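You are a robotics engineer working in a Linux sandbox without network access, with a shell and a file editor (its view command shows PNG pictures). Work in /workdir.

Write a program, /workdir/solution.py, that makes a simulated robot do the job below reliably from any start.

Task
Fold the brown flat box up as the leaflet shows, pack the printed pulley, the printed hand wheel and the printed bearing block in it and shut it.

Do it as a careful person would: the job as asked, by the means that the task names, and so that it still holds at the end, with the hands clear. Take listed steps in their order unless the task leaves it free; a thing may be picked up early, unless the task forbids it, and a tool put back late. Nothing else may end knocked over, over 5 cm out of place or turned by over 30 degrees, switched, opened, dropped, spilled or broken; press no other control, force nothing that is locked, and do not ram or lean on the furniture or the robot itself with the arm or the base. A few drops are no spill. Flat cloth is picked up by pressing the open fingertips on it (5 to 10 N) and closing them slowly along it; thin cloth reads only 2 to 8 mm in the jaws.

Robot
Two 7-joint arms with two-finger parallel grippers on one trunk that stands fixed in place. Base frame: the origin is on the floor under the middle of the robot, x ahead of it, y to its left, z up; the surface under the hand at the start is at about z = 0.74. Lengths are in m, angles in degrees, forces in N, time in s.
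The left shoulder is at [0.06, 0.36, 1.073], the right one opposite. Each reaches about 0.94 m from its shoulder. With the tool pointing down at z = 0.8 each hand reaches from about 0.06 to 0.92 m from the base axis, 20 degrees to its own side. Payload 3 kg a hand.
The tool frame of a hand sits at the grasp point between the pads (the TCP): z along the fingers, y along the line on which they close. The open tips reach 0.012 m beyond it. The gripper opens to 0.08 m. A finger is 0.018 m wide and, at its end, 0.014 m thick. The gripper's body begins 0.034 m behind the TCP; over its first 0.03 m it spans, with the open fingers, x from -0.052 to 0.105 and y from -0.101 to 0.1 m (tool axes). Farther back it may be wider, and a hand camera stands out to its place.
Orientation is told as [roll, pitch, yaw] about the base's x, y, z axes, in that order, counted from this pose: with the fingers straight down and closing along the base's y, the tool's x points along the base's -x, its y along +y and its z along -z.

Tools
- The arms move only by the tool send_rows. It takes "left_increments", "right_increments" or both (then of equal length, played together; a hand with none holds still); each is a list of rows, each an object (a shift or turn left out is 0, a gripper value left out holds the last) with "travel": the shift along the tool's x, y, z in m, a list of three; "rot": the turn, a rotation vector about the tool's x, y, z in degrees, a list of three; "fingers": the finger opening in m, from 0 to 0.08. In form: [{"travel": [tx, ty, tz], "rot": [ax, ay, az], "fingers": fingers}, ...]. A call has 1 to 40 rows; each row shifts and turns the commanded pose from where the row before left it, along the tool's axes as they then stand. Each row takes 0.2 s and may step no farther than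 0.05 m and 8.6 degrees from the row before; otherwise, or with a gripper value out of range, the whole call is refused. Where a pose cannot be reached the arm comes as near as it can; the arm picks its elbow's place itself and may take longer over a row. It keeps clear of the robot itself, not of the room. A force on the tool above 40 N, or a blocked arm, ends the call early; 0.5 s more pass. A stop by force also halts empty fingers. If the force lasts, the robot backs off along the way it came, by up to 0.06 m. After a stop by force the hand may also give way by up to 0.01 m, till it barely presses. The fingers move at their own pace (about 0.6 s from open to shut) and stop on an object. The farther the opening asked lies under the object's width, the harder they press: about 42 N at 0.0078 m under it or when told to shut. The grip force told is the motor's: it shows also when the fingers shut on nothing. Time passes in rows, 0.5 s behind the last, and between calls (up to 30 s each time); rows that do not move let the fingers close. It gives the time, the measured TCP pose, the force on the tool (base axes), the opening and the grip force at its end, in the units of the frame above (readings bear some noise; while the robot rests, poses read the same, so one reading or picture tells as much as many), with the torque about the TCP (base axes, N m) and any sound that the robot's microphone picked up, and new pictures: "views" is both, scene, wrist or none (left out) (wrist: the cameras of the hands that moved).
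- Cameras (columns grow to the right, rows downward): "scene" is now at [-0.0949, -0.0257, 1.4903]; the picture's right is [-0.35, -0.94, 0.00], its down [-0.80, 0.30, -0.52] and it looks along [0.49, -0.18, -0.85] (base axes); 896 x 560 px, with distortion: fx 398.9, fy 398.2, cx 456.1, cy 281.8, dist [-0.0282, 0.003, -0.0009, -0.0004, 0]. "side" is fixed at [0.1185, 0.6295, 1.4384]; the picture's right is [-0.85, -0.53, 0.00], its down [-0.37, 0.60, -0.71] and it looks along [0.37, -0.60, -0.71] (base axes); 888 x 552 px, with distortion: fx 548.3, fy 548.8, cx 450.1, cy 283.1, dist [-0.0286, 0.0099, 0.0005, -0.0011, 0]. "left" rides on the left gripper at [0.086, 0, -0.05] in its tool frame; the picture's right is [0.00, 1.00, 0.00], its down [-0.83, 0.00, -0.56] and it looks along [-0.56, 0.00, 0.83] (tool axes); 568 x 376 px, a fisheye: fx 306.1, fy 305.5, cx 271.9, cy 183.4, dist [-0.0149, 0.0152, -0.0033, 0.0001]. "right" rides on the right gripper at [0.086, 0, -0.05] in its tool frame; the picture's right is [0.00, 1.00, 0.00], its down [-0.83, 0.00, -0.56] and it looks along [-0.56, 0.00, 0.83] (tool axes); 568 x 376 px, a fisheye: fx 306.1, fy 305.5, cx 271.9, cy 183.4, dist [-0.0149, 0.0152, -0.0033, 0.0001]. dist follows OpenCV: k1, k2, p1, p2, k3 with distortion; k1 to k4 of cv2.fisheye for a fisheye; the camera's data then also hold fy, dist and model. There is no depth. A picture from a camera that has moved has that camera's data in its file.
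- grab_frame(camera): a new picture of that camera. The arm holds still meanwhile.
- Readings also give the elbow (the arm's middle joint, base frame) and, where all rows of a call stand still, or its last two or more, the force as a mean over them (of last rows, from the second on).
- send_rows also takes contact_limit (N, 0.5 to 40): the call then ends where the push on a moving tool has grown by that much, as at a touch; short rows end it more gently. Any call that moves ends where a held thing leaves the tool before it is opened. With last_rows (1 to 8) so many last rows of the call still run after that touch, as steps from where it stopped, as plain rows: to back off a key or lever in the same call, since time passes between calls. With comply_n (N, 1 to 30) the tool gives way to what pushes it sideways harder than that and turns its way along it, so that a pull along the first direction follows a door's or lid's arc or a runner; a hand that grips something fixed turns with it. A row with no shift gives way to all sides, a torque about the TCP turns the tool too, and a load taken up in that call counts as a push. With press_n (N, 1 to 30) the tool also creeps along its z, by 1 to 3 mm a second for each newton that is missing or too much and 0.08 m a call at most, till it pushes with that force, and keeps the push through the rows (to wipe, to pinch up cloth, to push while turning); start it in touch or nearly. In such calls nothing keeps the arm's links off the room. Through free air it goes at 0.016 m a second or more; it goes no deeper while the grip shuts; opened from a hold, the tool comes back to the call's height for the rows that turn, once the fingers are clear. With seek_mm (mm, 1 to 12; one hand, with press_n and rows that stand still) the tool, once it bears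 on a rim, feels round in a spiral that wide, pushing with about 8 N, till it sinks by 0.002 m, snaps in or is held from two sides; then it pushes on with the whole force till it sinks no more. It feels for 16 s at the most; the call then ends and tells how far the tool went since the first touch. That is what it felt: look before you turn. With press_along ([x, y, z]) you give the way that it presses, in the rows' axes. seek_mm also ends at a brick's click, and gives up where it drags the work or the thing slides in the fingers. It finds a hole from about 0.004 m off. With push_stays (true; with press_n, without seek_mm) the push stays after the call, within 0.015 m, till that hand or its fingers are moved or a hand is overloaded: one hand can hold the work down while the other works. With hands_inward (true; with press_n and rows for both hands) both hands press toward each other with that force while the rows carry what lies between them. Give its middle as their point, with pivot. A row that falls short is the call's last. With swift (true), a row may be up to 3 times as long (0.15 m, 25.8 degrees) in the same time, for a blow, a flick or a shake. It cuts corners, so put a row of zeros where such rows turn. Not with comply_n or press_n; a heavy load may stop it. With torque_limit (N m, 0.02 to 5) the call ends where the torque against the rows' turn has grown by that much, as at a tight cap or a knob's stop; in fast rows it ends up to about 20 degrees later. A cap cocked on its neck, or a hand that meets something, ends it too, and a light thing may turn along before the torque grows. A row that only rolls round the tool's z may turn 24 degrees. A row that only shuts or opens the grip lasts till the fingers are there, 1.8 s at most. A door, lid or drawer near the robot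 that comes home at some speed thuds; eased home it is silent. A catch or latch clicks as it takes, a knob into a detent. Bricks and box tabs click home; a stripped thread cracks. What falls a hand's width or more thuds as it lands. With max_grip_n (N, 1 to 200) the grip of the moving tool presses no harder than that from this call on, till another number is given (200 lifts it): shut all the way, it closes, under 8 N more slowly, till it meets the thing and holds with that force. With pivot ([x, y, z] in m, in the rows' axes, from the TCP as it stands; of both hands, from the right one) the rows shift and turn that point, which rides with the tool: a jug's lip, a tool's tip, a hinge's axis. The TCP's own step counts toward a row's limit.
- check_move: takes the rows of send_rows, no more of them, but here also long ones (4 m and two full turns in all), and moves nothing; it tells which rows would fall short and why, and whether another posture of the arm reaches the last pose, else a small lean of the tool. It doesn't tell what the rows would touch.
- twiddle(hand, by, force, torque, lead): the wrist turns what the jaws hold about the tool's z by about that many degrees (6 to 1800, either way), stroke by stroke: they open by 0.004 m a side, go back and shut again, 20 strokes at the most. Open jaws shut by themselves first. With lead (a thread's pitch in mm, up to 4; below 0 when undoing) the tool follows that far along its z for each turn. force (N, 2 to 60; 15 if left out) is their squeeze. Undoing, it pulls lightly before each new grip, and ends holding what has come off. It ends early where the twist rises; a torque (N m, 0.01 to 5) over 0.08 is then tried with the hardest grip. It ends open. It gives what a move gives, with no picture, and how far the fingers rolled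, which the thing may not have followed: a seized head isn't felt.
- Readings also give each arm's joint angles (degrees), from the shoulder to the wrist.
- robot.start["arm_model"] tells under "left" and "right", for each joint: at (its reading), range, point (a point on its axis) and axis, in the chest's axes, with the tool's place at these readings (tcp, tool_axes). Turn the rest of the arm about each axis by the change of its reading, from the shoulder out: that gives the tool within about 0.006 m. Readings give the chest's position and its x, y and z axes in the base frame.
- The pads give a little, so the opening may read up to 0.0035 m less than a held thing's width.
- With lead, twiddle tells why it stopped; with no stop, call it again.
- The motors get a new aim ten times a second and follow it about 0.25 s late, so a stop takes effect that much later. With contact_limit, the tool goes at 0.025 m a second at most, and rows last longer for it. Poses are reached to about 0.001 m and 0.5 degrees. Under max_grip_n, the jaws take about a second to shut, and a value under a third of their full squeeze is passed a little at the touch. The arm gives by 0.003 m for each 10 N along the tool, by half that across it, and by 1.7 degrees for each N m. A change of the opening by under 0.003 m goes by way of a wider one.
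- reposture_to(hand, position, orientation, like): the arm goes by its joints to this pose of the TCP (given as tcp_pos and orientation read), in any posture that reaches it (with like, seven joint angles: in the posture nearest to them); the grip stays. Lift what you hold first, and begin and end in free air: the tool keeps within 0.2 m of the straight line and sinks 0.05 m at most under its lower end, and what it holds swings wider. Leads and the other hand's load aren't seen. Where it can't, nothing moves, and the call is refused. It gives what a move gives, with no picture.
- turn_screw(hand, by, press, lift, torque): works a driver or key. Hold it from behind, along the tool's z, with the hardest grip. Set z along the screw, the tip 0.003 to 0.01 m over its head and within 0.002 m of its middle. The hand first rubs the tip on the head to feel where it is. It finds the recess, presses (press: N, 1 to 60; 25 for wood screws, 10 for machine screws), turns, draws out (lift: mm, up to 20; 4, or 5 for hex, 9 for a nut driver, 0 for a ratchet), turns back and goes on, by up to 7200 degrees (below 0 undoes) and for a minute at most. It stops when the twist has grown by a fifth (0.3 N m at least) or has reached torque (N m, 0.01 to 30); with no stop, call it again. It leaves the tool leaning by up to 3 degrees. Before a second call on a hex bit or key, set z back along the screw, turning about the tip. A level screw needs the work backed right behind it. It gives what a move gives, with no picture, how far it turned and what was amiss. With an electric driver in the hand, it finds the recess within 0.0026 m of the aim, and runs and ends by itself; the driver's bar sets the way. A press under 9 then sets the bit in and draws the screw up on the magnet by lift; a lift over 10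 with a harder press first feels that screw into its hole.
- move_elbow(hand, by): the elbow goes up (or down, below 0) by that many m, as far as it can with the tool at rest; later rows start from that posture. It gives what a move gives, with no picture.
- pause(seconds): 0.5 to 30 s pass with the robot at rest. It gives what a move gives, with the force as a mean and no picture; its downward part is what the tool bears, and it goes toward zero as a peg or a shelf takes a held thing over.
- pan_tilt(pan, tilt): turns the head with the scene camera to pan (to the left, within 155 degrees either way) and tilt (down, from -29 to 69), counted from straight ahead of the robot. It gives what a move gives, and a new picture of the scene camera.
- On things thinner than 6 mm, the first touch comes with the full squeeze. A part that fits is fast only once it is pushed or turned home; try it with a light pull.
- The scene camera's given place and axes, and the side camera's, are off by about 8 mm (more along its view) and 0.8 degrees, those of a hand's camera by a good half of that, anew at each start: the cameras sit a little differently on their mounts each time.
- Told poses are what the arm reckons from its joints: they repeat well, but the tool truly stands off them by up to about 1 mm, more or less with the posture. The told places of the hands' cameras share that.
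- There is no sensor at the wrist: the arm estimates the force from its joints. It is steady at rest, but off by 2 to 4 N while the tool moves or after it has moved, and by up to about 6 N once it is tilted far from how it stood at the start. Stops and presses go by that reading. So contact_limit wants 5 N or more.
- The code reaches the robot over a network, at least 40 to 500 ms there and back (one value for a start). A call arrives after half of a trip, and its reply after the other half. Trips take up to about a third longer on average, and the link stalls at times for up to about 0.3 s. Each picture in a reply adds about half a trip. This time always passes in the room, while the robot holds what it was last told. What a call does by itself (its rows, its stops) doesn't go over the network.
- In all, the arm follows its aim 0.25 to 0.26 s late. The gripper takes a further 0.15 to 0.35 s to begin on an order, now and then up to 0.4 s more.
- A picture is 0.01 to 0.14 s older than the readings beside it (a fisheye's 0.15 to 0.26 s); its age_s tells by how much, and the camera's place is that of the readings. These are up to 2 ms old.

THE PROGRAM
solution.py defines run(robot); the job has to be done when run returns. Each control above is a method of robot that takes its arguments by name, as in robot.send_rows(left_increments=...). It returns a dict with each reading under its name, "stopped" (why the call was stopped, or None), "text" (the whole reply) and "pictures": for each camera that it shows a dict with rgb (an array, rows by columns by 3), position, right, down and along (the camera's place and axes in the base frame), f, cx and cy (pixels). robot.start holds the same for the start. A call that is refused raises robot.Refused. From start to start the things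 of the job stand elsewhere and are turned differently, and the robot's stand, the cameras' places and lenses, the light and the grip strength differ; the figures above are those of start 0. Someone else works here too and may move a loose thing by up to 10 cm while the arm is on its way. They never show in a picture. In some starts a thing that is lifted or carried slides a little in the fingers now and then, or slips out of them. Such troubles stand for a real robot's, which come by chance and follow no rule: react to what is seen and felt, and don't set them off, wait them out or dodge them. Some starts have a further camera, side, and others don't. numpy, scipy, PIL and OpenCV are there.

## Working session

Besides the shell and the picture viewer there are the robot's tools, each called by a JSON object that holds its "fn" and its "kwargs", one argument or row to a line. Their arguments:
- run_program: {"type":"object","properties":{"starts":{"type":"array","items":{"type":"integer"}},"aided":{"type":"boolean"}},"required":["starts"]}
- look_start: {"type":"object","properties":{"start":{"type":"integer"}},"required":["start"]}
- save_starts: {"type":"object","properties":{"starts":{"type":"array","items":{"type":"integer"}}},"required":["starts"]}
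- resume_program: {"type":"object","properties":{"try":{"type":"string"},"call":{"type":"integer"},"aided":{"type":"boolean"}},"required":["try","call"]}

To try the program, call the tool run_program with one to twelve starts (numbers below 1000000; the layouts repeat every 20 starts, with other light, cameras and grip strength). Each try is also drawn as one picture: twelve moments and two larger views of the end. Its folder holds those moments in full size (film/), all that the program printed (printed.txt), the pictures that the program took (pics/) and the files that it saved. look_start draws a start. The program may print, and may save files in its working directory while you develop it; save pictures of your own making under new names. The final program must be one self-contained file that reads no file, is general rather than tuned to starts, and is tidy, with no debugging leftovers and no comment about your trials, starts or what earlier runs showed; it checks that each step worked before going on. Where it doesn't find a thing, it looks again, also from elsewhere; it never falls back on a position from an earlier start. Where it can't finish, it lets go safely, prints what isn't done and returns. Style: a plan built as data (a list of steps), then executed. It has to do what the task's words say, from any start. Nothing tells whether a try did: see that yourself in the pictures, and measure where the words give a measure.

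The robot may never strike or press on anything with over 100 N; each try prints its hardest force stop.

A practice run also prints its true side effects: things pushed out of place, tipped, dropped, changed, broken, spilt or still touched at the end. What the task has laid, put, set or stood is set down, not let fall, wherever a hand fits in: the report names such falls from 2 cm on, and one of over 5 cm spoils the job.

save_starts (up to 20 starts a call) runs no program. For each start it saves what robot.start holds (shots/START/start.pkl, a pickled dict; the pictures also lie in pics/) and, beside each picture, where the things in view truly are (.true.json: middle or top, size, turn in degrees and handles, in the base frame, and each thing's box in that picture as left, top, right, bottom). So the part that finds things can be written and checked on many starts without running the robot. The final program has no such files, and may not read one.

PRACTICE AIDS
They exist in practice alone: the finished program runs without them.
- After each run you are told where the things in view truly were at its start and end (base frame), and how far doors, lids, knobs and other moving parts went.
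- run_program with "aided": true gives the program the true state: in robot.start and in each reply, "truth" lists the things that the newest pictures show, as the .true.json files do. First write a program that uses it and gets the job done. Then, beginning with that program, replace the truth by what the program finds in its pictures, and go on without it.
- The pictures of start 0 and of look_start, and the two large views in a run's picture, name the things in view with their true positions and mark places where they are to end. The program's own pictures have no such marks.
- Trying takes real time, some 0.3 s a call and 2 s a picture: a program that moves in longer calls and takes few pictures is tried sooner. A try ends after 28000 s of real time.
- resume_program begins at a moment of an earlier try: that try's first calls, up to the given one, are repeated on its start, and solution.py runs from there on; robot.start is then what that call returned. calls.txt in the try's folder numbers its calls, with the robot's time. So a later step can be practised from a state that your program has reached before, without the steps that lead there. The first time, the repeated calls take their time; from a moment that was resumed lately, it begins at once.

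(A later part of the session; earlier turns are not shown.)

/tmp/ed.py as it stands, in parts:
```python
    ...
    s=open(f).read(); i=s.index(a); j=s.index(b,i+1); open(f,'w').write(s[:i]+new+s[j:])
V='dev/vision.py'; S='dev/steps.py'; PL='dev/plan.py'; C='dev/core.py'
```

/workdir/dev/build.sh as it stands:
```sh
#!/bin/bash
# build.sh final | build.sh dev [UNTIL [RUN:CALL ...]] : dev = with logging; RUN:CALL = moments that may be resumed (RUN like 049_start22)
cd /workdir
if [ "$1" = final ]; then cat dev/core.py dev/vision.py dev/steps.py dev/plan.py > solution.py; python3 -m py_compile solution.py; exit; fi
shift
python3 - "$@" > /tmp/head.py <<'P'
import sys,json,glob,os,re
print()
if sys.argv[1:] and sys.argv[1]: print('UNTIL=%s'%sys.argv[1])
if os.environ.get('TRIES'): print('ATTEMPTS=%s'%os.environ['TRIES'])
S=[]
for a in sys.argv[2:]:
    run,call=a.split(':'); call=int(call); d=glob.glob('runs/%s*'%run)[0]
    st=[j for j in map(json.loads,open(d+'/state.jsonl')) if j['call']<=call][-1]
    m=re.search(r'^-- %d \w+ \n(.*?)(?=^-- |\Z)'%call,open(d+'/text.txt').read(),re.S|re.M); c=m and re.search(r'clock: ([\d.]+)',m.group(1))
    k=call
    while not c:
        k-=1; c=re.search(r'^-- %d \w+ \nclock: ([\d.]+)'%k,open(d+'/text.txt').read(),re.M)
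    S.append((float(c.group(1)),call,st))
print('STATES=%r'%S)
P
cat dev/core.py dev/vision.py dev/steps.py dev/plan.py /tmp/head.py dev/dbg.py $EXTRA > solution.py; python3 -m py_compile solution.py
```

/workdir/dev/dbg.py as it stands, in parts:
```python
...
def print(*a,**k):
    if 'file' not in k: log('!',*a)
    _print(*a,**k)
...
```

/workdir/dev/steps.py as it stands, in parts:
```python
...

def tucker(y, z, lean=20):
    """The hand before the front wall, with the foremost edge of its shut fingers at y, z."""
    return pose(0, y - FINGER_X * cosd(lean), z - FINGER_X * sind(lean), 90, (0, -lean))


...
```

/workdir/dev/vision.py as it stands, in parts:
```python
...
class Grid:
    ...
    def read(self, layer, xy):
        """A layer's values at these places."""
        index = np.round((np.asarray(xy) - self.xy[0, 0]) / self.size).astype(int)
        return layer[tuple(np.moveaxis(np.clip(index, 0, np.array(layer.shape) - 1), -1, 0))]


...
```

```bash
cd /workdir && cat dev/dbg.py dev/show.sh
```

```text
# ---- development add-on
import pickle, json, sys
LOG=open('log.txt','a'); ST=open('state.jsonl','a'); TXT=open('text.txt','a')
def log(*a): print(*a,file=LOG,flush=True)
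def f4(v): return '['+' '.join('%.1f'%(x*1000) for x in v)+']'
def f1(v): return '['+' '.join('%.0f'%x for x in v)+']'
SHORT={'right side':'Rs','left side':'Ls','right back ear':'Rbe','left back ear':'Lbe','right front ear':'Rfe','left front ear':'Lfe','front wall':'fw','wall top':'top','inner wall':'in','back wall':'bw','lid':'lid','lid flap':'flap','right lid wing':'Rw','left lid wing':'Lw'}
MINE={'far side':'Rs','near side':'Ls','far back ear':'Rbe','near back ear':'Lbe','far front ear':'Rfe','near front ear':'Lfe','front':'fw','top':'top','inner':'in','back':'bw','lid':'lid','flap':'flap','far wing':'Rw','near wing':'Lw'}
class Truth:
    def __init__(s): s.ang={}; s.things={}; s.shown={}; s.n=0; s.calls=0; s.job=None; s.part=None; s.pics=[]; s.share=0
    def take(s,r):
        for t in r.get('truth') or []:
            n=t['name']; s.things[n]=t
            if n.startswith('brown flat box ') and 'now' in t: s.ang[SHORT[n[15:]]]=t['now']
    def news(s,fr):
        A=dict(s.ang)
        if 'brown flat box' in s.things:
            b=s.things['brown flat box']; A['box']='%s y%.0f t%s'%(f1(np.r_[fr.local(b['centre'][:2]),b['centre'][2]-.741]*1000),b['yaw']-fr.yaw,b['tilt'])
        if s.part in s.things: t=s.things[s.part]; A['part']='%s t%s'%(f1(np.r_[fr.local(t['centre'][:2]),t['centre'][2]-.74]*1000),t['tilt'])
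        out=[]
        for k,v in sorted(A.items()):
            o=s.shown.get(k,0.0)
            if (v!=o) if isinstance(v,str) else abs(v-o)>0.7: out.append('%s=%s'%(k,v if isinstance(v,str) else '%.0f'%v)); s.shown[k]=v
        return ' '.join(out)
T=Truth()
class Spy:
    def __init__(s,r):
        global STATE
        s._r=r; s.start=r.start; s.Refused=r.Refused; T.take(r.start)
        if r.start['clock']>1: _,T.calls,STATE=min(STATES,key=lambda x:abs(x[0]-r.start['clock'])); log('resumed',T.calls,r.start['clock'])
    def __getattr__(s,k):
        f=getattr(s._r,k)
        def g(**kw):
            r=f(**kw); T.calls+=1; T.take(r); print('--',T.calls,k,'\n'+r['text'],file=TXT,flush=True)
            return r
        return g
def report(arms,fr,hands,tag=''):
    known=('clock','left_','right_','chest','head','left joints','right joints','stops so far','the force on the tool changed by as much')
    extra=[l[:130] for l in arms.last['text'].split('\n') if l and not l.startswith(known)]
    s=''
    for h in hands:
        m=fr.into(arms.measured(h)); e=m-fr.into(arms.aim[h]); F=arms.force(h); F=np.r_[F[:2]@turn2(fr.yaw),F[2]]
        s+=' %s%s e%s F%s'%(h[0].upper(),f4(m[:3]),f4(e[:3]),f1(F))+(' w%.1f'%(m[6]*1000) if m[6]>0.001 else '')+('/%.0f'%arms.last[h+'_grasp_force'] if m[6]>.001 and arms.last[h+'_grasp_force']>4 else '')+(' rot%s'%f1(e[3:6]) if abs(e[3:6]).max()>1.5 else '')
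    log('  c%d t%.0f'%(T.calls,arms.last['clock']),tag+s,'STOP' if arms.last['stopped'] else '',*extra,'|',T.news(fr))
_move=Arms.move
def move(self,ways,*a,**k):
    r=_move(self,ways,*a,**k); f=sys._getframe(1)
    while f.f_code.co_name in('go','approach','lower'): f=f.f_back
    report(self,T.job.box,ways,f.f_code.co_name); return r
Arms.move=move
_pause=Arms.pause
def pause(self,seconds):
    _pause(self,seconds)
    if seconds>1: report(self,T.job.box,[],'pause')
Arms.pause=pause
_picture=Eyes.picture
def picture(self,camera):
    p=_picture(self,camera); name='v%03d_%s'%(T.calls,camera); T.pics.append(name)
    cv2.imwrite(name+'.png',p.data['rgb'][...,::-1])
    pickle.dump(({k:v for k,v in p.data.items() if k!='rgb'},T.things,T.ang,{k:v.copy() for k,v in self.mounts.items()},[*self.box.xy,self.box.yaw],self.angles),open(name+'.pkl','wb')); return p
Eyes.picture=picture
_fit=fit_box
def fit_box(*a,**k):
    r=_fit(*a,**k); T.share=r[2]; return r
def state(job,number):
    print(json.dumps(dict(call=T.calls,number=number,box=[*job.box.xy,job.box.yaw],angles=job.angles,mounts={k:v.tolist() for k,v in job.mounts.items()},aim={k:v.tolist() for k,v in job.arms.aim.items()},clicks=job.arms.clicks,curled=job.curled,stage=job.stage,goals=[[*g.xy,g.yaw] for g in job.goals],head=job.head)),file=ST,flush=True)
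_attempt=attempt
def attempt(job,step,*tasks):
    task=tasks[-1]
    if task is step.action: state(job,ALL.index(step)); log('>c%d t%.0f'%(T.calls,job.arms.last['clock']),step.name,'J1',f1([job.arms.joints(h)[0] for h in HANDS])); T.pics=[]
    T.part='printed '+task[1] if 'pack' in step.name else None
    r=_attempt(job,step,*tasks)
    if task is step.check:
        b=T.things.get('brown flat box'); o='(%.3f %.3f %.0f)'%(*job.box.xy,job.box.yaw)
        if b: o+=' err%s %.1f'%(f1(job.box.local(b['centre'][:2])*1000),b['yaw']-job.box.yaw)
        focus=[MINE[k] for k in task[1:2] if k in MINE]
        o+=' '+' '.join('%s=%.0f/%.0f'%(MINE[k],v,T.ang.get(MINE[k],-99)) for k,v in job.angles.items() if MINE[k] in focus or abs(v-T.ang.get(MINE[k],v))>5 or not b)
        if 'pack' in step.name:
            t=T.things.get('printed '+task[1]); p=job.table.parts.get(task[1]); o+=' part %s true %s'%(p and f1(job.box.local(p.xy)*1000),t and f1(np.r_[job.box.local(t['centre'][:2]),t['centre'][2]-.74]*1000))
        log('<','ok' if r else 'FAIL',step.name,'sh%.2f'%T.share,o)
    return r
_print=print
def print(*a,**k):
    if 'file' not in k: log('!',*a)
    _print(*a,**k)
_init=Job.__init__
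def init(self,robot):
    _init(self,robot); T.job=self
    if 'STATE' in globals():
        self.box=Frame(*STATE['box']); self.angles=STATE['angles']; self.mounts.update({k:np.array(v) for k,v in STATE['mounts'].items()})
        self.arms.clicks=STATE['clicks']; self.curled=STATE.get('curled',STATE['angles'].get('inner',0)>20)
        self.stage=STATE.get('stage'); self.goals=[Frame(*g) for g in STATE.get('goals',[])]; self.head=tuple(STATE.get('head') or HEAD_AIMS[0])
        if STATE['call']!=T.calls: return
        self.arms.aim={k:np.array(v) for k,v in STATE['aim'].items()}
        self.scene=self.picture('scene'); self.table=Table(self.scene,self.box,self.angles)
Job.__init__=init
ALL=list(PLAN); _run=run
def run(robot):
    robot=Spy(robot); PLAN[:]=ALL[(lambda S:S.get('number',0)+(S.get('number',0)>3 and 'stage' not in S))(globals().get('STATE',{})):globals().get('UNTIL',99)]
    _run(robot)
#!/bin/bash
# show.sh RUN[_startN]... : step summary (F=1: only failures) ; show.sh -v RUN[_startN] FROM TO : all moves between two calls
cd /workdir
if [ "$1" = -v ]; then awk -v a=$3 -v b=$4 '/^ *>?c[0-9]+/{n=$1; gsub(/[^0-9]/,"",n)} n+0>=a&&n+0<=b' runs/$2*/log.txt | sed 's/^  //; s/ t[0-9]* / /; s/stopped in row.*its limit at//; s/(the readings are[^|]*//' | cut -c1-${W:-200}; exit; fi
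for r in "$@"; do for d in runs/${r}*; do echo "== $d"; awk '/^>/{c=$1; next} /^</{$1=c; print; next} /^!/{print; next} /heard: [^c]/{print}' $d/log.txt | sed 's/fold the //; s/ sh\([01]\)/ \1/; s/a move was cut short: stopped in//; s/the force on the tool passed its limit//' | { [ -n "$F" ] && grep -v " ok " || cat; } | cut -c1-${W:-150}; grep -A12 Traceback $d/printed.txt | tail -6; done; done
```

```bash
cd /workdir && for s in 105 109; do n=$(grep -n "STOP.*40 N\|STOP stopped in row.*passed" runs/057_start$s/log.txt | head -1 | cut -d: -f1); sed -n "$((n-9)),$((n+6))p" runs/057_start$s/log.txt | cut -c1-260; echo; done; n=$(grep -n "tuck_flap" runs/057_start100/log.txt | head -1 | cut -d: -f1); sed -n "$((n-3)),$((n+3))p" runs/057_start100/log.txt | cut -c1-260
```

```text
  c501 t891 pause  | box=[1 1 1] y-0 t0 fw=90 lid=11
  c502 t893 raise_lid L[0.9 295.8 122.0] e[0.9 0.0 0.4] F[-1 1 0] w2.7/37  | box=[0 1 0] y-0 t0 flap=57 lid=0
  c503 t894 raise_lid L[0.8 295.8 122.3] e[0.8 0.0 0.7] F[1 2 -1] w35.6  | 
  c504 t895 raise_lid L[0.4 301.1 164.8] e[0.4 -0.1 0.6] F[1 2 -1] w35.6  | 
  c505 t897 lean_lid L[0.8 336.8 52.9] e[0.8 -0.3 0.0] F[1 2 1]  | flap=59 lid=-1
  c506 t901 lean_lid L[0.8 214.7 173.4] e[0.8 0.1 0.7] F[1 2 0]  | flap=64 lid=6
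  c507 t906 lean_lid L[1.1 130.6 158.8] e[1.1 -0.8 0.5] F[2 0 1] w79.9  | box=[0 1 1] y-0 t0 lid=9
  c508 t910 lean_lid L[1.4 70.3 78.3] e[1.4 -0.8 1.8] F[1 1 3] w79.9  | Lbe=90 Rbe=90 box=[0 1 0] y-0 t0 bw=90 lid=44
  c509 t910 lean_lid L[1.8 65.2 72.8] e[1.8 -0.0 1.6] F[1 5 3] w79.9  | lid=49
  c510 t912 tuck_flap R[0.3 -85.6 58.0] e[0.0 0.0 0.0] F[1 2 3] w14.1 STOP stopped in row 3 (right hand): the force on the tool passed its limit at 40 N (the readings are from after the stop); the commande | box=[1 0 0] y-0 t0
  c511 t912 tuck_flap L[-0.0 65.0 71.3] e[-0.0 -0.2 0.1] F[2 3 1] w79.9  | 
  c512 t913 tuck_flap R[-2.2 -83.1 60.1] e[-0.2 0.6 -0.9] F[3 0 -1]  | 
  c513 t916 tuck_flap R[-0.2 -158.4 92.1] e[-0.2 0.0 0.2] F[3 2 -1]  | box=[1 -1 0] y-0 t0
  c514 t918 tuck_flap L[-0.0 61.7 49.1] e[0.3 -0.3 0.2] F[2 -0 4] w79.9  | box=[0 -2 0] y-0 t0 lid=70
  c515 t920 tuck_flap R[-0.1 -126.2 95.8] e[-0.1 0.3 -0.1] F[2 1 -1]  | 
  c516 t925 tuck_flap R[0.6 -86.5 62.4] e[0.6 -0.0 0.5] F[2 -0 0]  | Rbe=89 box=[0 0 0] y-0 t0 bw=86 flap=99 lid=76

  c529 t1056 pause  | 
  c530 t1059 raise_lid L[1.4 295.5 122.3] e[1.4 0.6 0.7] F[1 1 0] w2.6/28  | box=[-0 2 0] y0 t0 flap=58 lid=3
  c531 t1060 raise_lid L[0.6 294.8 121.4] e[0.6 -0.1 -0.2] F[0 2 2] w35.6  | 
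  c532 t1061 raise_lid L[-0.1 298.5 164.0] e[-0.1 -0.2 -0.4] F[-0 -2 -1] w35.6  | 
  c533 t1064 lean_lid L[0.1 337.1 53.3] e[0.1 -0.1 0.4] F[-0 0 2]  | flap=66 lid=2
  c534 t1068 lean_lid L[0.3 214.2 172.9] e[0.3 -0.4 0.2] F[0 -0 -1]  | box=[-0 2 1] y0 t0 lid=9
  c535 t1072 lean_lid L[0.3 131.0 158.7] e[0.3 -0.4 0.4] F[1 -2 -0] w79.9  | box=[-0 2 0] y0 t0 lid=13
  c536 t1076 lean_lid L[0.9 70.3 77.8] e[0.9 -0.7 1.3] F[-2 -1 1] w80.1  | Lbe=90 Rbe=90 bw=90 lid=45
  c537 t1078 lean_lid L[1.4 66.4 72.4] e[1.4 1.1 1.2] F[-1 3 4] w80.1  | lid=49
  c538 t1079 tuck_flap R[-0.5 -86.8 57.9] e[0.0 0.0 0.0] F[2 1 4] w14.3 STOP stopped in row 3 (right hand): the force on the tool passed its limit at 40 N (the readings are from after the stop); the commande | box=[-1 -0 0] y0 t0
  c539 t1080 tuck_flap L[-0.3 65.6 71.5] e[-0.3 0.3 0.3] F[1 -1 -0] w79.9  | box=[1 1 0] y1 t0
  c540 t1081 tuck_flap R[-2.3 -84.1 59.9] e[0.1 0.7 -1.1] F[0 3 1]  | box=[-0 -0 0] y1 t0
  c541 t1084 tuck_flap R[0.5 -158.6 90.8] e[0.5 -0.2 -1.1] F[-1 2 1]  | box=[-0 -1 0] y1 t0
  c542 t1087 tuck_flap L[-0.9 62.8 49.0] e[-0.5 0.8 0.1] F[-0 -0 0] w79.9  | lid=71
  c543 t1088 tuck_flap R[-0.0 -125.9 96.2] e[-0.0 0.5 0.3] F[2 1 2]  | 
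  c544 t1093 tuck_flap R[0.0 -86.0 62.5] e[0.0 0.4 0.6] F[-0 -1 1]  | box=[-0 -0 0] y1 t0 bw=88 flap=102 lid=74

  c518 t972 lean_lid L[0.3 131.4 159.2] e[0.3 0.0 0.9] F[1 2 -1] w79.9  | lid=9
  c519 t976 lean_lid L[1.2 71.1 77.1] e[1.2 0.1 0.6] F[2 2 2] w79.9  | Lbe=90 Rbe=90 box=[2 0 0] y0 t0 bw=90 lid=44
  c520 t977 lean_lid L[1.1 65.6 72.3] e[1.1 0.4 1.1] F[2 2 -0] w79.9  | box=[2 0 1] y0 t0 lid=49
  c521 t979 tuck_flap R[-1.7 -84.2 59.9] e[-0.0 0.5 -1.1] F[-1 -1 -2]  | box=[2 -1 0] y0 t0
  c522 t981 tuck_flap R[0.6 -157.8 92.1] e[0.6 0.7 0.2] F[-0 -1 -2]  | box=[2 -2 0] y0 t0
  c523 t984 tuck_flap L[1.6 61.8 49.8] e[1.9 -0.2 0.8] F[1 -1 1] w79.9  | box=[2 -3 0] y0 t0 lid=70
  c524 t985 tuck_flap R[-0.2 -126.0 95.7] e[-0.2 0.5 -0.2] F[-0 -2 -1]  | 
```

```bash
cd /workdir && python3 - <<'P'
import re
for s,(a,b) in {105:(488,513),109:(520,541),100:(500,523)}.items():
    t=open(f'runs/057_start{s}/text.txt').read()
    print(s)
    for m in re.finditer(r'^-- (\d+) (\w+) \n(.*?)(?=^-- |\Z)',t,re.S|re.M):
        if a<=int(m.group(1))<=b:
            g=lambda k:(re.search(k+r': (.*)',m.group(3)) or [0,''])[1]
            print(m.group(1),m.group(2),g('clock'),g('right_tcp_pos'),g('right_ft_force'),g('right_gripper_width'),g('right_grasp_force'))
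P
grep -n "" runs/057_start105/calls.txt | sed -n 505,513p | cut -c1-400
```

```text
105
488 grab_frame     
489 send_rows 870.2 [0.5495, -0.3008, 0.9704] [0.9, 0.9, -0.5] 0.0 28.6
490 send_rows 873.8 [0.4717, -0.1617, 0.8288] [-0.2, 1.8, -0.1] 0.0 28.5
491 grab_frame     
492 send_rows 874.8 [0.4718, -0.1615, 0.8136] [0.4, 1.5, -0.6] 0.0 29.2
493 send_rows 876.1 [0.4727, -0.162, 0.8081] [2.7, 4.3, 19.1] 0.0 28.5
494 send_rows 876.9 [0.4727, -0.1615, 0.8081] [-0.6, 0.6, 21.1] 0.0 28.3
495 send_rows 878.1 [0.4727, -0.1615, 0.8081] [-0.6, 1.0, 21.8] 0.0 29.2
496 send_rows 879.3 [0.4727, -0.1615, 0.8081] [0.1, 1.5, 21.1] 0.0 28.2
497 send_rows 881.8 [0.4728, -0.1617, 0.8079] [0.0, -0.3, 20.5] 0.0 28.4
498 send_rows 883.6 [0.4729, -0.1615, 0.8078] [0.9, -0.5, 19.8] 0.0 28.8
499 send_rows 885.4 [0.4729, -0.1614, 0.8079] [1.9, -0.7, 19.5] 0.0 29.2
500 send_rows 887.3 [0.473, -0.1615, 0.8078] [0.8, -1.1, 21.1] 0.0 28.5
501 pause 890.8 [0.4731, -0.1615, 0.8078] [1.1, -1.3, 20.4] 0.0 28.6
502 send_rows 893.0 [0.473, -0.1612, 0.8077] [0.0, -1.2, 20.8] 0.0 28.7
503 send_rows 894.2 [0.473, -0.1612, 0.8077] [0.5, -1.0, 21.6] 0.0 28.4
504 send_rows 895.2 [0.473, -0.1613, 0.8077] [2.2, -0.1, 18.6] 0.0 29.6
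505 send_rows 897.2 [0.473, -0.1614, 0.8076] [-1.0, -0.6, 22.9] 0.0 28.9
506 send_rows 901.1 [0.473, -0.1614, 0.8075] [0.5, -0.7, 22.9] 0.0 28.8
507 send_rows 905.7 [0.473, -0.1613, 0.8074] [2.0, 0.2, 18.7] 0.0 29.0
508 send_rows 909.5 [0.473, -0.1614, 0.8071] [1.2, -0.6, 18.7] 0.0 28.7
509 send_rows 910.5 [0.473, -0.1614, 0.8071] [0.8, -1.2, 18.7] 0.0 29.0
510 send_rows 911.7 [0.4725, -0.1626, 0.8078] [0.5, 2.3, 2.6] 0.0141 0.4
511 send_rows 912.4 [0.4724, -0.1628, 0.8076] [-0.7, 1.5, 2.9] 0.0 0.0
512 send_rows 913.4 [0.47, -0.1601, 0.8099] [2.6, 0.5, -1.4] 0.0 0.1
513 send_rows 915.8 [0.4725, -0.2326, 0.8434] [2.5, 2.0, -1.0] 0.0 0.1
109
520 send_rows 1038.9 [0.4705, -0.1022, 0.8133] [1.5, 3.4, 2.0] 0.0 20.8
521 send_rows 1040.5 [0.4702, -0.1033, 0.8068] [3.0, 4.7, 19.9] 0.0 21.1
522 send_rows 1041.5 [0.4702, -0.1032, 0.8068] [2.6, 3.1, 23.7] 0.0 21.6
523 send_rows 1042.9 [0.4702, -0.1032, 0.8068] [2.3, 2.5, 24.1] 0.0 21.2
524 send_rows 1044.3 [0.4702, -0.1032, 0.8068] [2.6, 2.0, 23.7] 0.0 21.7
525 send_rows 1046.3 [0.4702, -0.1035, 0.8067] [2.8, 2.1, 23.8] 0.0 21.0
526 send_rows 1048.3 [0.4702, -0.1037, 0.8067] [2.4, 1.8, 23.7] 0.0 21.3
527 send_rows 1050.3 [0.4702, -0.1037, 0.8067] [2.1, 1.1, 23.3] 0.0 21.3
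528 send_rows 1052.5 [0.4702, -0.1036, 0.8067] [0.7, 1.2, 23.9] 0.0 21.0
529 pause 1056.3 [0.4702, -0.1035, 0.8067] [0.8, 1.0, 23.9] 0.0 21.5
530 send_rows 1058.7 [0.4702, -0.1033, 0.8066] [-0.9, -0.1, 24.9] 0.0 20.8
531 send_rows 1060.1 [0.4702, -0.1034, 0.8066] [-0.3, 0.4, 23.8] 0.0 21.2
532 send_rows 1061.3 [0.4702, -0.1034, 0.8066] [1.2, 1.0, 22.0] 0.0 21.2
533 send_rows 1063.5 [0.4702, -0.1035, 0.8065] [0.4, 0.9, 24.7] 0.0 21.5
534 send_rows 1067.7 [0.4702, -0.1036, 0.8064] [2.4, 1.0, 24.0] 0.0 20.8
535 send_rows 1072.5 [0.4702, -0.1038, 0.8063] [3.4, 1.3, 23.6] 0.0 21.6
536 send_rows 1076.5 [0.47, -0.1042, 0.8062] [2.9, 0.9, 22.4] 0.0 21.1
537 send_rows 1077.8 [0.47, -0.1041, 0.8062] [3.3, 0.6, 20.7] 0.0 21.3
538 send_rows 1079.2 [0.4695, -0.1046, 0.8077] [1.8, 1.4, 3.5] 0.0143 0.6
539 send_rows 1080.1 [0.4693, -0.1045, 0.8072] [-0.1, 1.1, 7.3] 0.0002 0.9
540 send_rows 1081.3 [0.4677, -0.1018, 0.8098] [0.3, 2.7, 1.0] 0.0 0.1
541 send_rows 1084.0 [0.4705, -0.1736, 0.8421] [-1.3, 2.5, 0.7] 0.0 0.0
100
500 send_rows 935.9 [0.5511, -0.2993, 0.9733] [-0.9, -0.1, -0.7] 0.0 31.1
501 send_rows 939.6 [0.4685, -0.1632, 0.8309] [-0.1, -1.2, 0.2] 0.0 31.3
502 grab_frame     
503 send_rows 940.7 [0.4684, -0.1621, 0.8131] [-0.6, 0.5, 0.5] 0.0 30.9
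504 send_rows 942.2 [0.4685, -0.1635, 0.807] [3.2, 0.7, 18.3] 0.0 31.2
505 send_rows 943.1 [0.4685, -0.1635, 0.807] [0.4, 0.8, 21.8] 0.0 30.7
506 send_rows 944.3 [0.4685, -0.1635, 0.807] [-0.2, -0.1, 23.8] 0.0 31.1
507 send_rows 945.8 [0.4685, -0.1635, 0.807] [0.0, -0.4, 22.2] 0.0 31.1
508 send_rows 947.7 [0.4685, -0.1646, 0.8069] [-0.3, -1.7, 22.5] 0.0 31.5
509 send_rows 949.6 [0.4685, -0.1642, 0.807] [-0.9, -2.2, 22.7] 0.0 31.2
510 send_rows 951.5 [0.4685, -0.1641, 0.807] [-1.5, -2.4, 21.9] 0.0 30.9
511 send_rows 953.4 [0.4685, -0.1637, 0.8071] [-0.7, -1.9, 21.4] 0.0 30.6
512 pause 957.0 [0.4686, -0.1637, 0.8071] [-0.6, -1.5, 20.8] 0.0 31.4
513 send_rows 959.3 [0.4686, -0.1635, 0.8071] [-1.7, -1.6, 21.9] 0.0 31.0
514 send_rows 960.6 [0.4685, -0.1634, 0.8071] [-1.2, -1.3, 22.5] 0.0 30.7
515 send_rows 961.6 [0.4686, -0.1634, 0.8071] [-1.2, -0.3, 21.8] 0.0 30.7
516 send_rows 963.7 [0.4686, -0.1635, 0.8071] [-1.1, 0.8, 22.0] 0.0 31.0
517 send_rows 967.8 [0.4686, -0.1637, 0.807] [-0.6, -0.4, 21.3] 0.0 31.3
518 send_rows 972.5 [0.4686, -0.1639, 0.8069] [-0.9, -0.8, 22.5] 0.0 31.3
519 send_rows 976.4 [0.4686, -0.164, 0.8067] [-2.9, -2.6, 20.3] 0.0 30.8
520 send_rows 977.4 [0.4686, -0.1641, 0.8066] [-3.2, -3.8, 20.5] 0.0 30.9
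521 send_rows 978.7 [0.4665, -0.1625, 0.8098] [-1.0, -1.2, -1.9] 0.0 30.5
522 send_rows 981.3 [0.4688, -0.2334, 0.8434] [-0.3, -1.4, -1.5] 0.0 30.9
523 send_rows 983.8 [0.4689, -0.2336, 0.8433] [-0.2, 0.1, -1.5] 0.0 30.8
505:505 897.2 s send_rows
506:506 901.1 s send_rows
507:507 905.7 s send_rows
508:508 909.5 s send_rows
509:509 910.5 s send_rows
510:510 911.7 s send_rows
511:511 912.4 s send_rows
512:512 913.4 s send_rows
513:513 915.8 s send_rows
```

```bash
cd /workdir && ls runs/057_start105 | grep -v "^v[0-9]" ; cat runs/057_start105/printed.txt; awk '/^-- 510 /,/^-- 511 /' runs/057_start105/text.txt; awk '/^-- 509 /,/^-- 510 /' runs/057_start105/text.txt; grep -h "stops so far" runs/05[67]*/text.txt | sort | uniq -c | sort -rn | head -20
```

```text
calls.txt
film
film.png
log.txt
pics
printed.txt
solution.py
state.jsonl
text.txt
The box is folded, packed and shut.
-- 510 send_rows 
clock: 911.7
left_tcp_pos: [0.4728, 0.0037, 0.8214]
left_orientation: [-46.0, 0.0, 0.6]
left_ft_force: [1.2, 3.1, 1.7]
left_ft_torque: [0.1, -0.06, -0.23]
left_gripper_width: 0.0799
left_grasp_force: 0.0
left_joint angles: [12.0, 26.3, 24.4, 130.3, 93.8, 27.1, -55.2]
left_elbow: [0.2559, 0.283, 1.3231]
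right_tcp_pos: [0.4725, -0.1626, 0.8078]
right_orientation: [-0.1, -35.1, 90.7]
right_ft_force: [0.5, 2.3, 2.6]
right_ft_torque: [-0.36, 0.31, -0.19]
right_gripper_width: 0.0141
right_grasp_force: 0.4
right_joint angles: [-0.7, 18.8, 21.3, 142.5, 74.7, 27.4, -141.8]
right_elbow: [0.2351, -0.332, 1.3469]
right joints allow a turn about the tool's z of: [260.0, -170.0]
chest position: [0.0001, -0.0, 1.0729]
chest axes: [[1.0, 0.0, 0.0], [0.0, 1.0, 0.0], [0.0, 0.0, 1.0]]
head pan, tilt: [8.0, 52.1]
stops so far: 1, the hardest at 40 N
stopped in row 3 (right hand): the force on the tool passed its limit at 40 N (the readings are from after the stop); the commanded pose is now the measured one
-- 511 send_rows 
-- 509 send_rows 
clock: 910.5
left_tcp_pos: [0.4728, 0.0038, 0.8212]
left_orientation: [-45.9, 0.0, 0.6]
left_ft_force: [1.0, 4.7, 3.1]
left_ft_torque: [0.15, 0.07, -0.29]
left_gripper_width: 0.0799
left_grasp_force: 0.1
left_joint angles: [12.1, 26.3, 24.4, 130.3, 93.7, 27.0, -55.2]
left_elbow: [0.2559, 0.283, 1.3231]
right_tcp_pos: [0.473, -0.1614, 0.8071]
right_orientation: [-0.4, -35.0, 90.9]
right_ft_force: [0.8, -1.2, 18.7]
right_ft_torque: [-0.16, 0.24, -0.28]
right_gripper_width: 0.0
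right_grasp_force: 29.0
right_joint angles: [-0.6, 19.0, 21.4, 142.3, 74.9, 27.1, -142.0]
right_elbow: [0.2358, -0.3321, 1.347]
left joints allow a turn about the tool's z of: [150.0, -170.0]
chest position: [-0.0002, 0.0002, 1.0729]
chest axes: [[1.0, 0.0, 0.0004], [0.0, 1.0, -0.0001], [-0.0004, 0.0001, 1.0]]
head pan, tilt: [8.0, 52.1]
-- 510 send_rows 
    641 stops so far: 1, the hardest at 40 N
     22 stops so far: 6, the hardest at 54 N
     21 stops so far: 5, the hardest at 52 N
     14 stops so far: 8, the hardest at 52 N
     13 stops so far: 9, the hardest at 54 N
     13 stops so far: 9, the hardest at 52 N
     13 stops so far: 8, the hardest at 54 N
     13 stops so far: 7, the hardest at 52 N
     12 stops so far: 3, the hardest at 42 N
     11 stops so far: 3, the hardest at 52 N
     11 stops so far: 3, the hardest at 48 N
      9 stops so far: 10, the hardest at 54 N
      7 stops so far: 10, the hardest at 52 N
      6 stops so far: 7, the hardest at 54 N
      6 stops so far: 6, the hardest at 52 N
      6 stops so far: 4, the hardest at 44 N
      5 stops so far: 12, the hardest at 54 N
      5 stops so far: 11, the hardest at 52 N
      4 stops so far: 4, the hardest at 48 N
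      3 stops so far: 3, the hardest at 44 N
```

```bash
cd /workdir && ls
```

```text
__pycache__
dev
pics
runs
shots
solution.py
start0
```

View /workdir/start0/pics/000_scene.png

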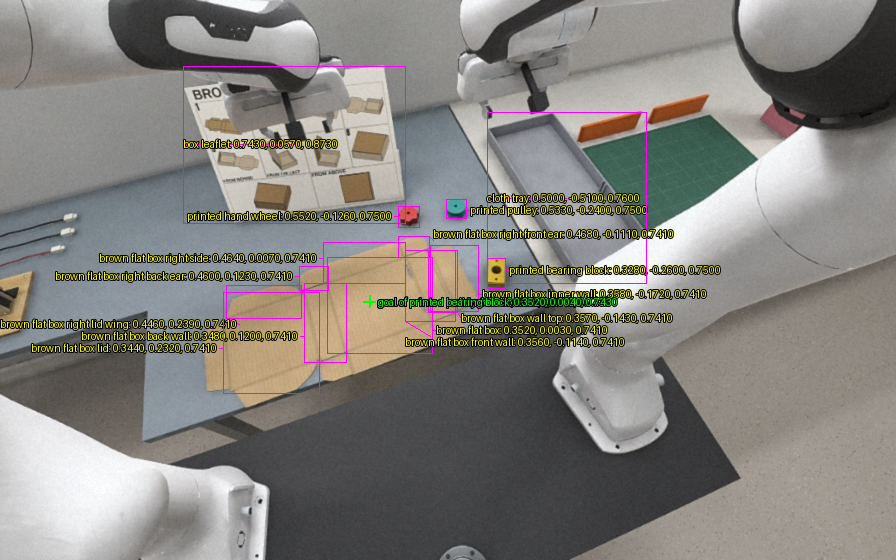

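```bash
cd /workdir && cat /tmp/ed.py; python3 - <<'P'
p='dev/steps.py'; s=open(p).read()
s=s.replace('''def tucker(y, z, lean=20):
    """The hand before the front wall, with the foremost edge of its shut fingers at y, z."""
    return''','''def tucker(y, z):
    """The hand before the front wall, with the foremost edge of its shut fingers at y, z."""
    lean = 20
    return''')
open(p,'w').write(s)
P
dev/build.sh final; python3 - <<'P'
import ast,collections,re
src=open('/workdir/solution.py').read(); t=ast.parse(src)
names=collections.Counter(re.findall(r'[A-Za-z_]\w*',src))
for n in ast.walk(t):
    if isinstance(n,(ast.FunctionDef,ast.ClassDef)) and names[n.name]<2: print('unused def',n.name)
    if isinstance(n,ast.Name) and isinstance(n.ctx,ast.Store) and names[n.id]<2: print('unused name',n.id)
    if isinstance(n,ast.FunctionDef):
        used={x.id for x in ast.walk(n) if isinstance(x,ast.Name) and isinstance(x.ctx,ast.Load)}
        for a in n.args.args:
            if a.arg not in used and a.arg!='self': print('unused arg',n.name,a.arg)
        for x in ast.walk(n):
            if isinstance(x,ast.Name) and isinstance(x.ctx,ast.Store) and x.id not in used and x.id!='_': print('unused local',n.name,x.id)
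print(max(map(len,src.split('\n'))), len(src.split('\n')))
P
grep -n "truth\|open(\|pickle\|json" solution.py
```

```text
def sub(f,a,b,n=1):
    s=open(f).read(); assert s.count(a)>=1,(f,a); assert n!=1 or s.count(a)==1,(f,a,s.count(a)); open(f,'w').write(s.replace(a,b))
def between(f,a,b,new):
    s=open(f).read(); i=s.index(a); j=s.index(b,i+1); open(f,'w').write(s[:i]+new+s[j:])
V='dev/vision.py'; S='dev/steps.py'; PL='dev/plan.py'; C='dev/core.py'
153 1364
```

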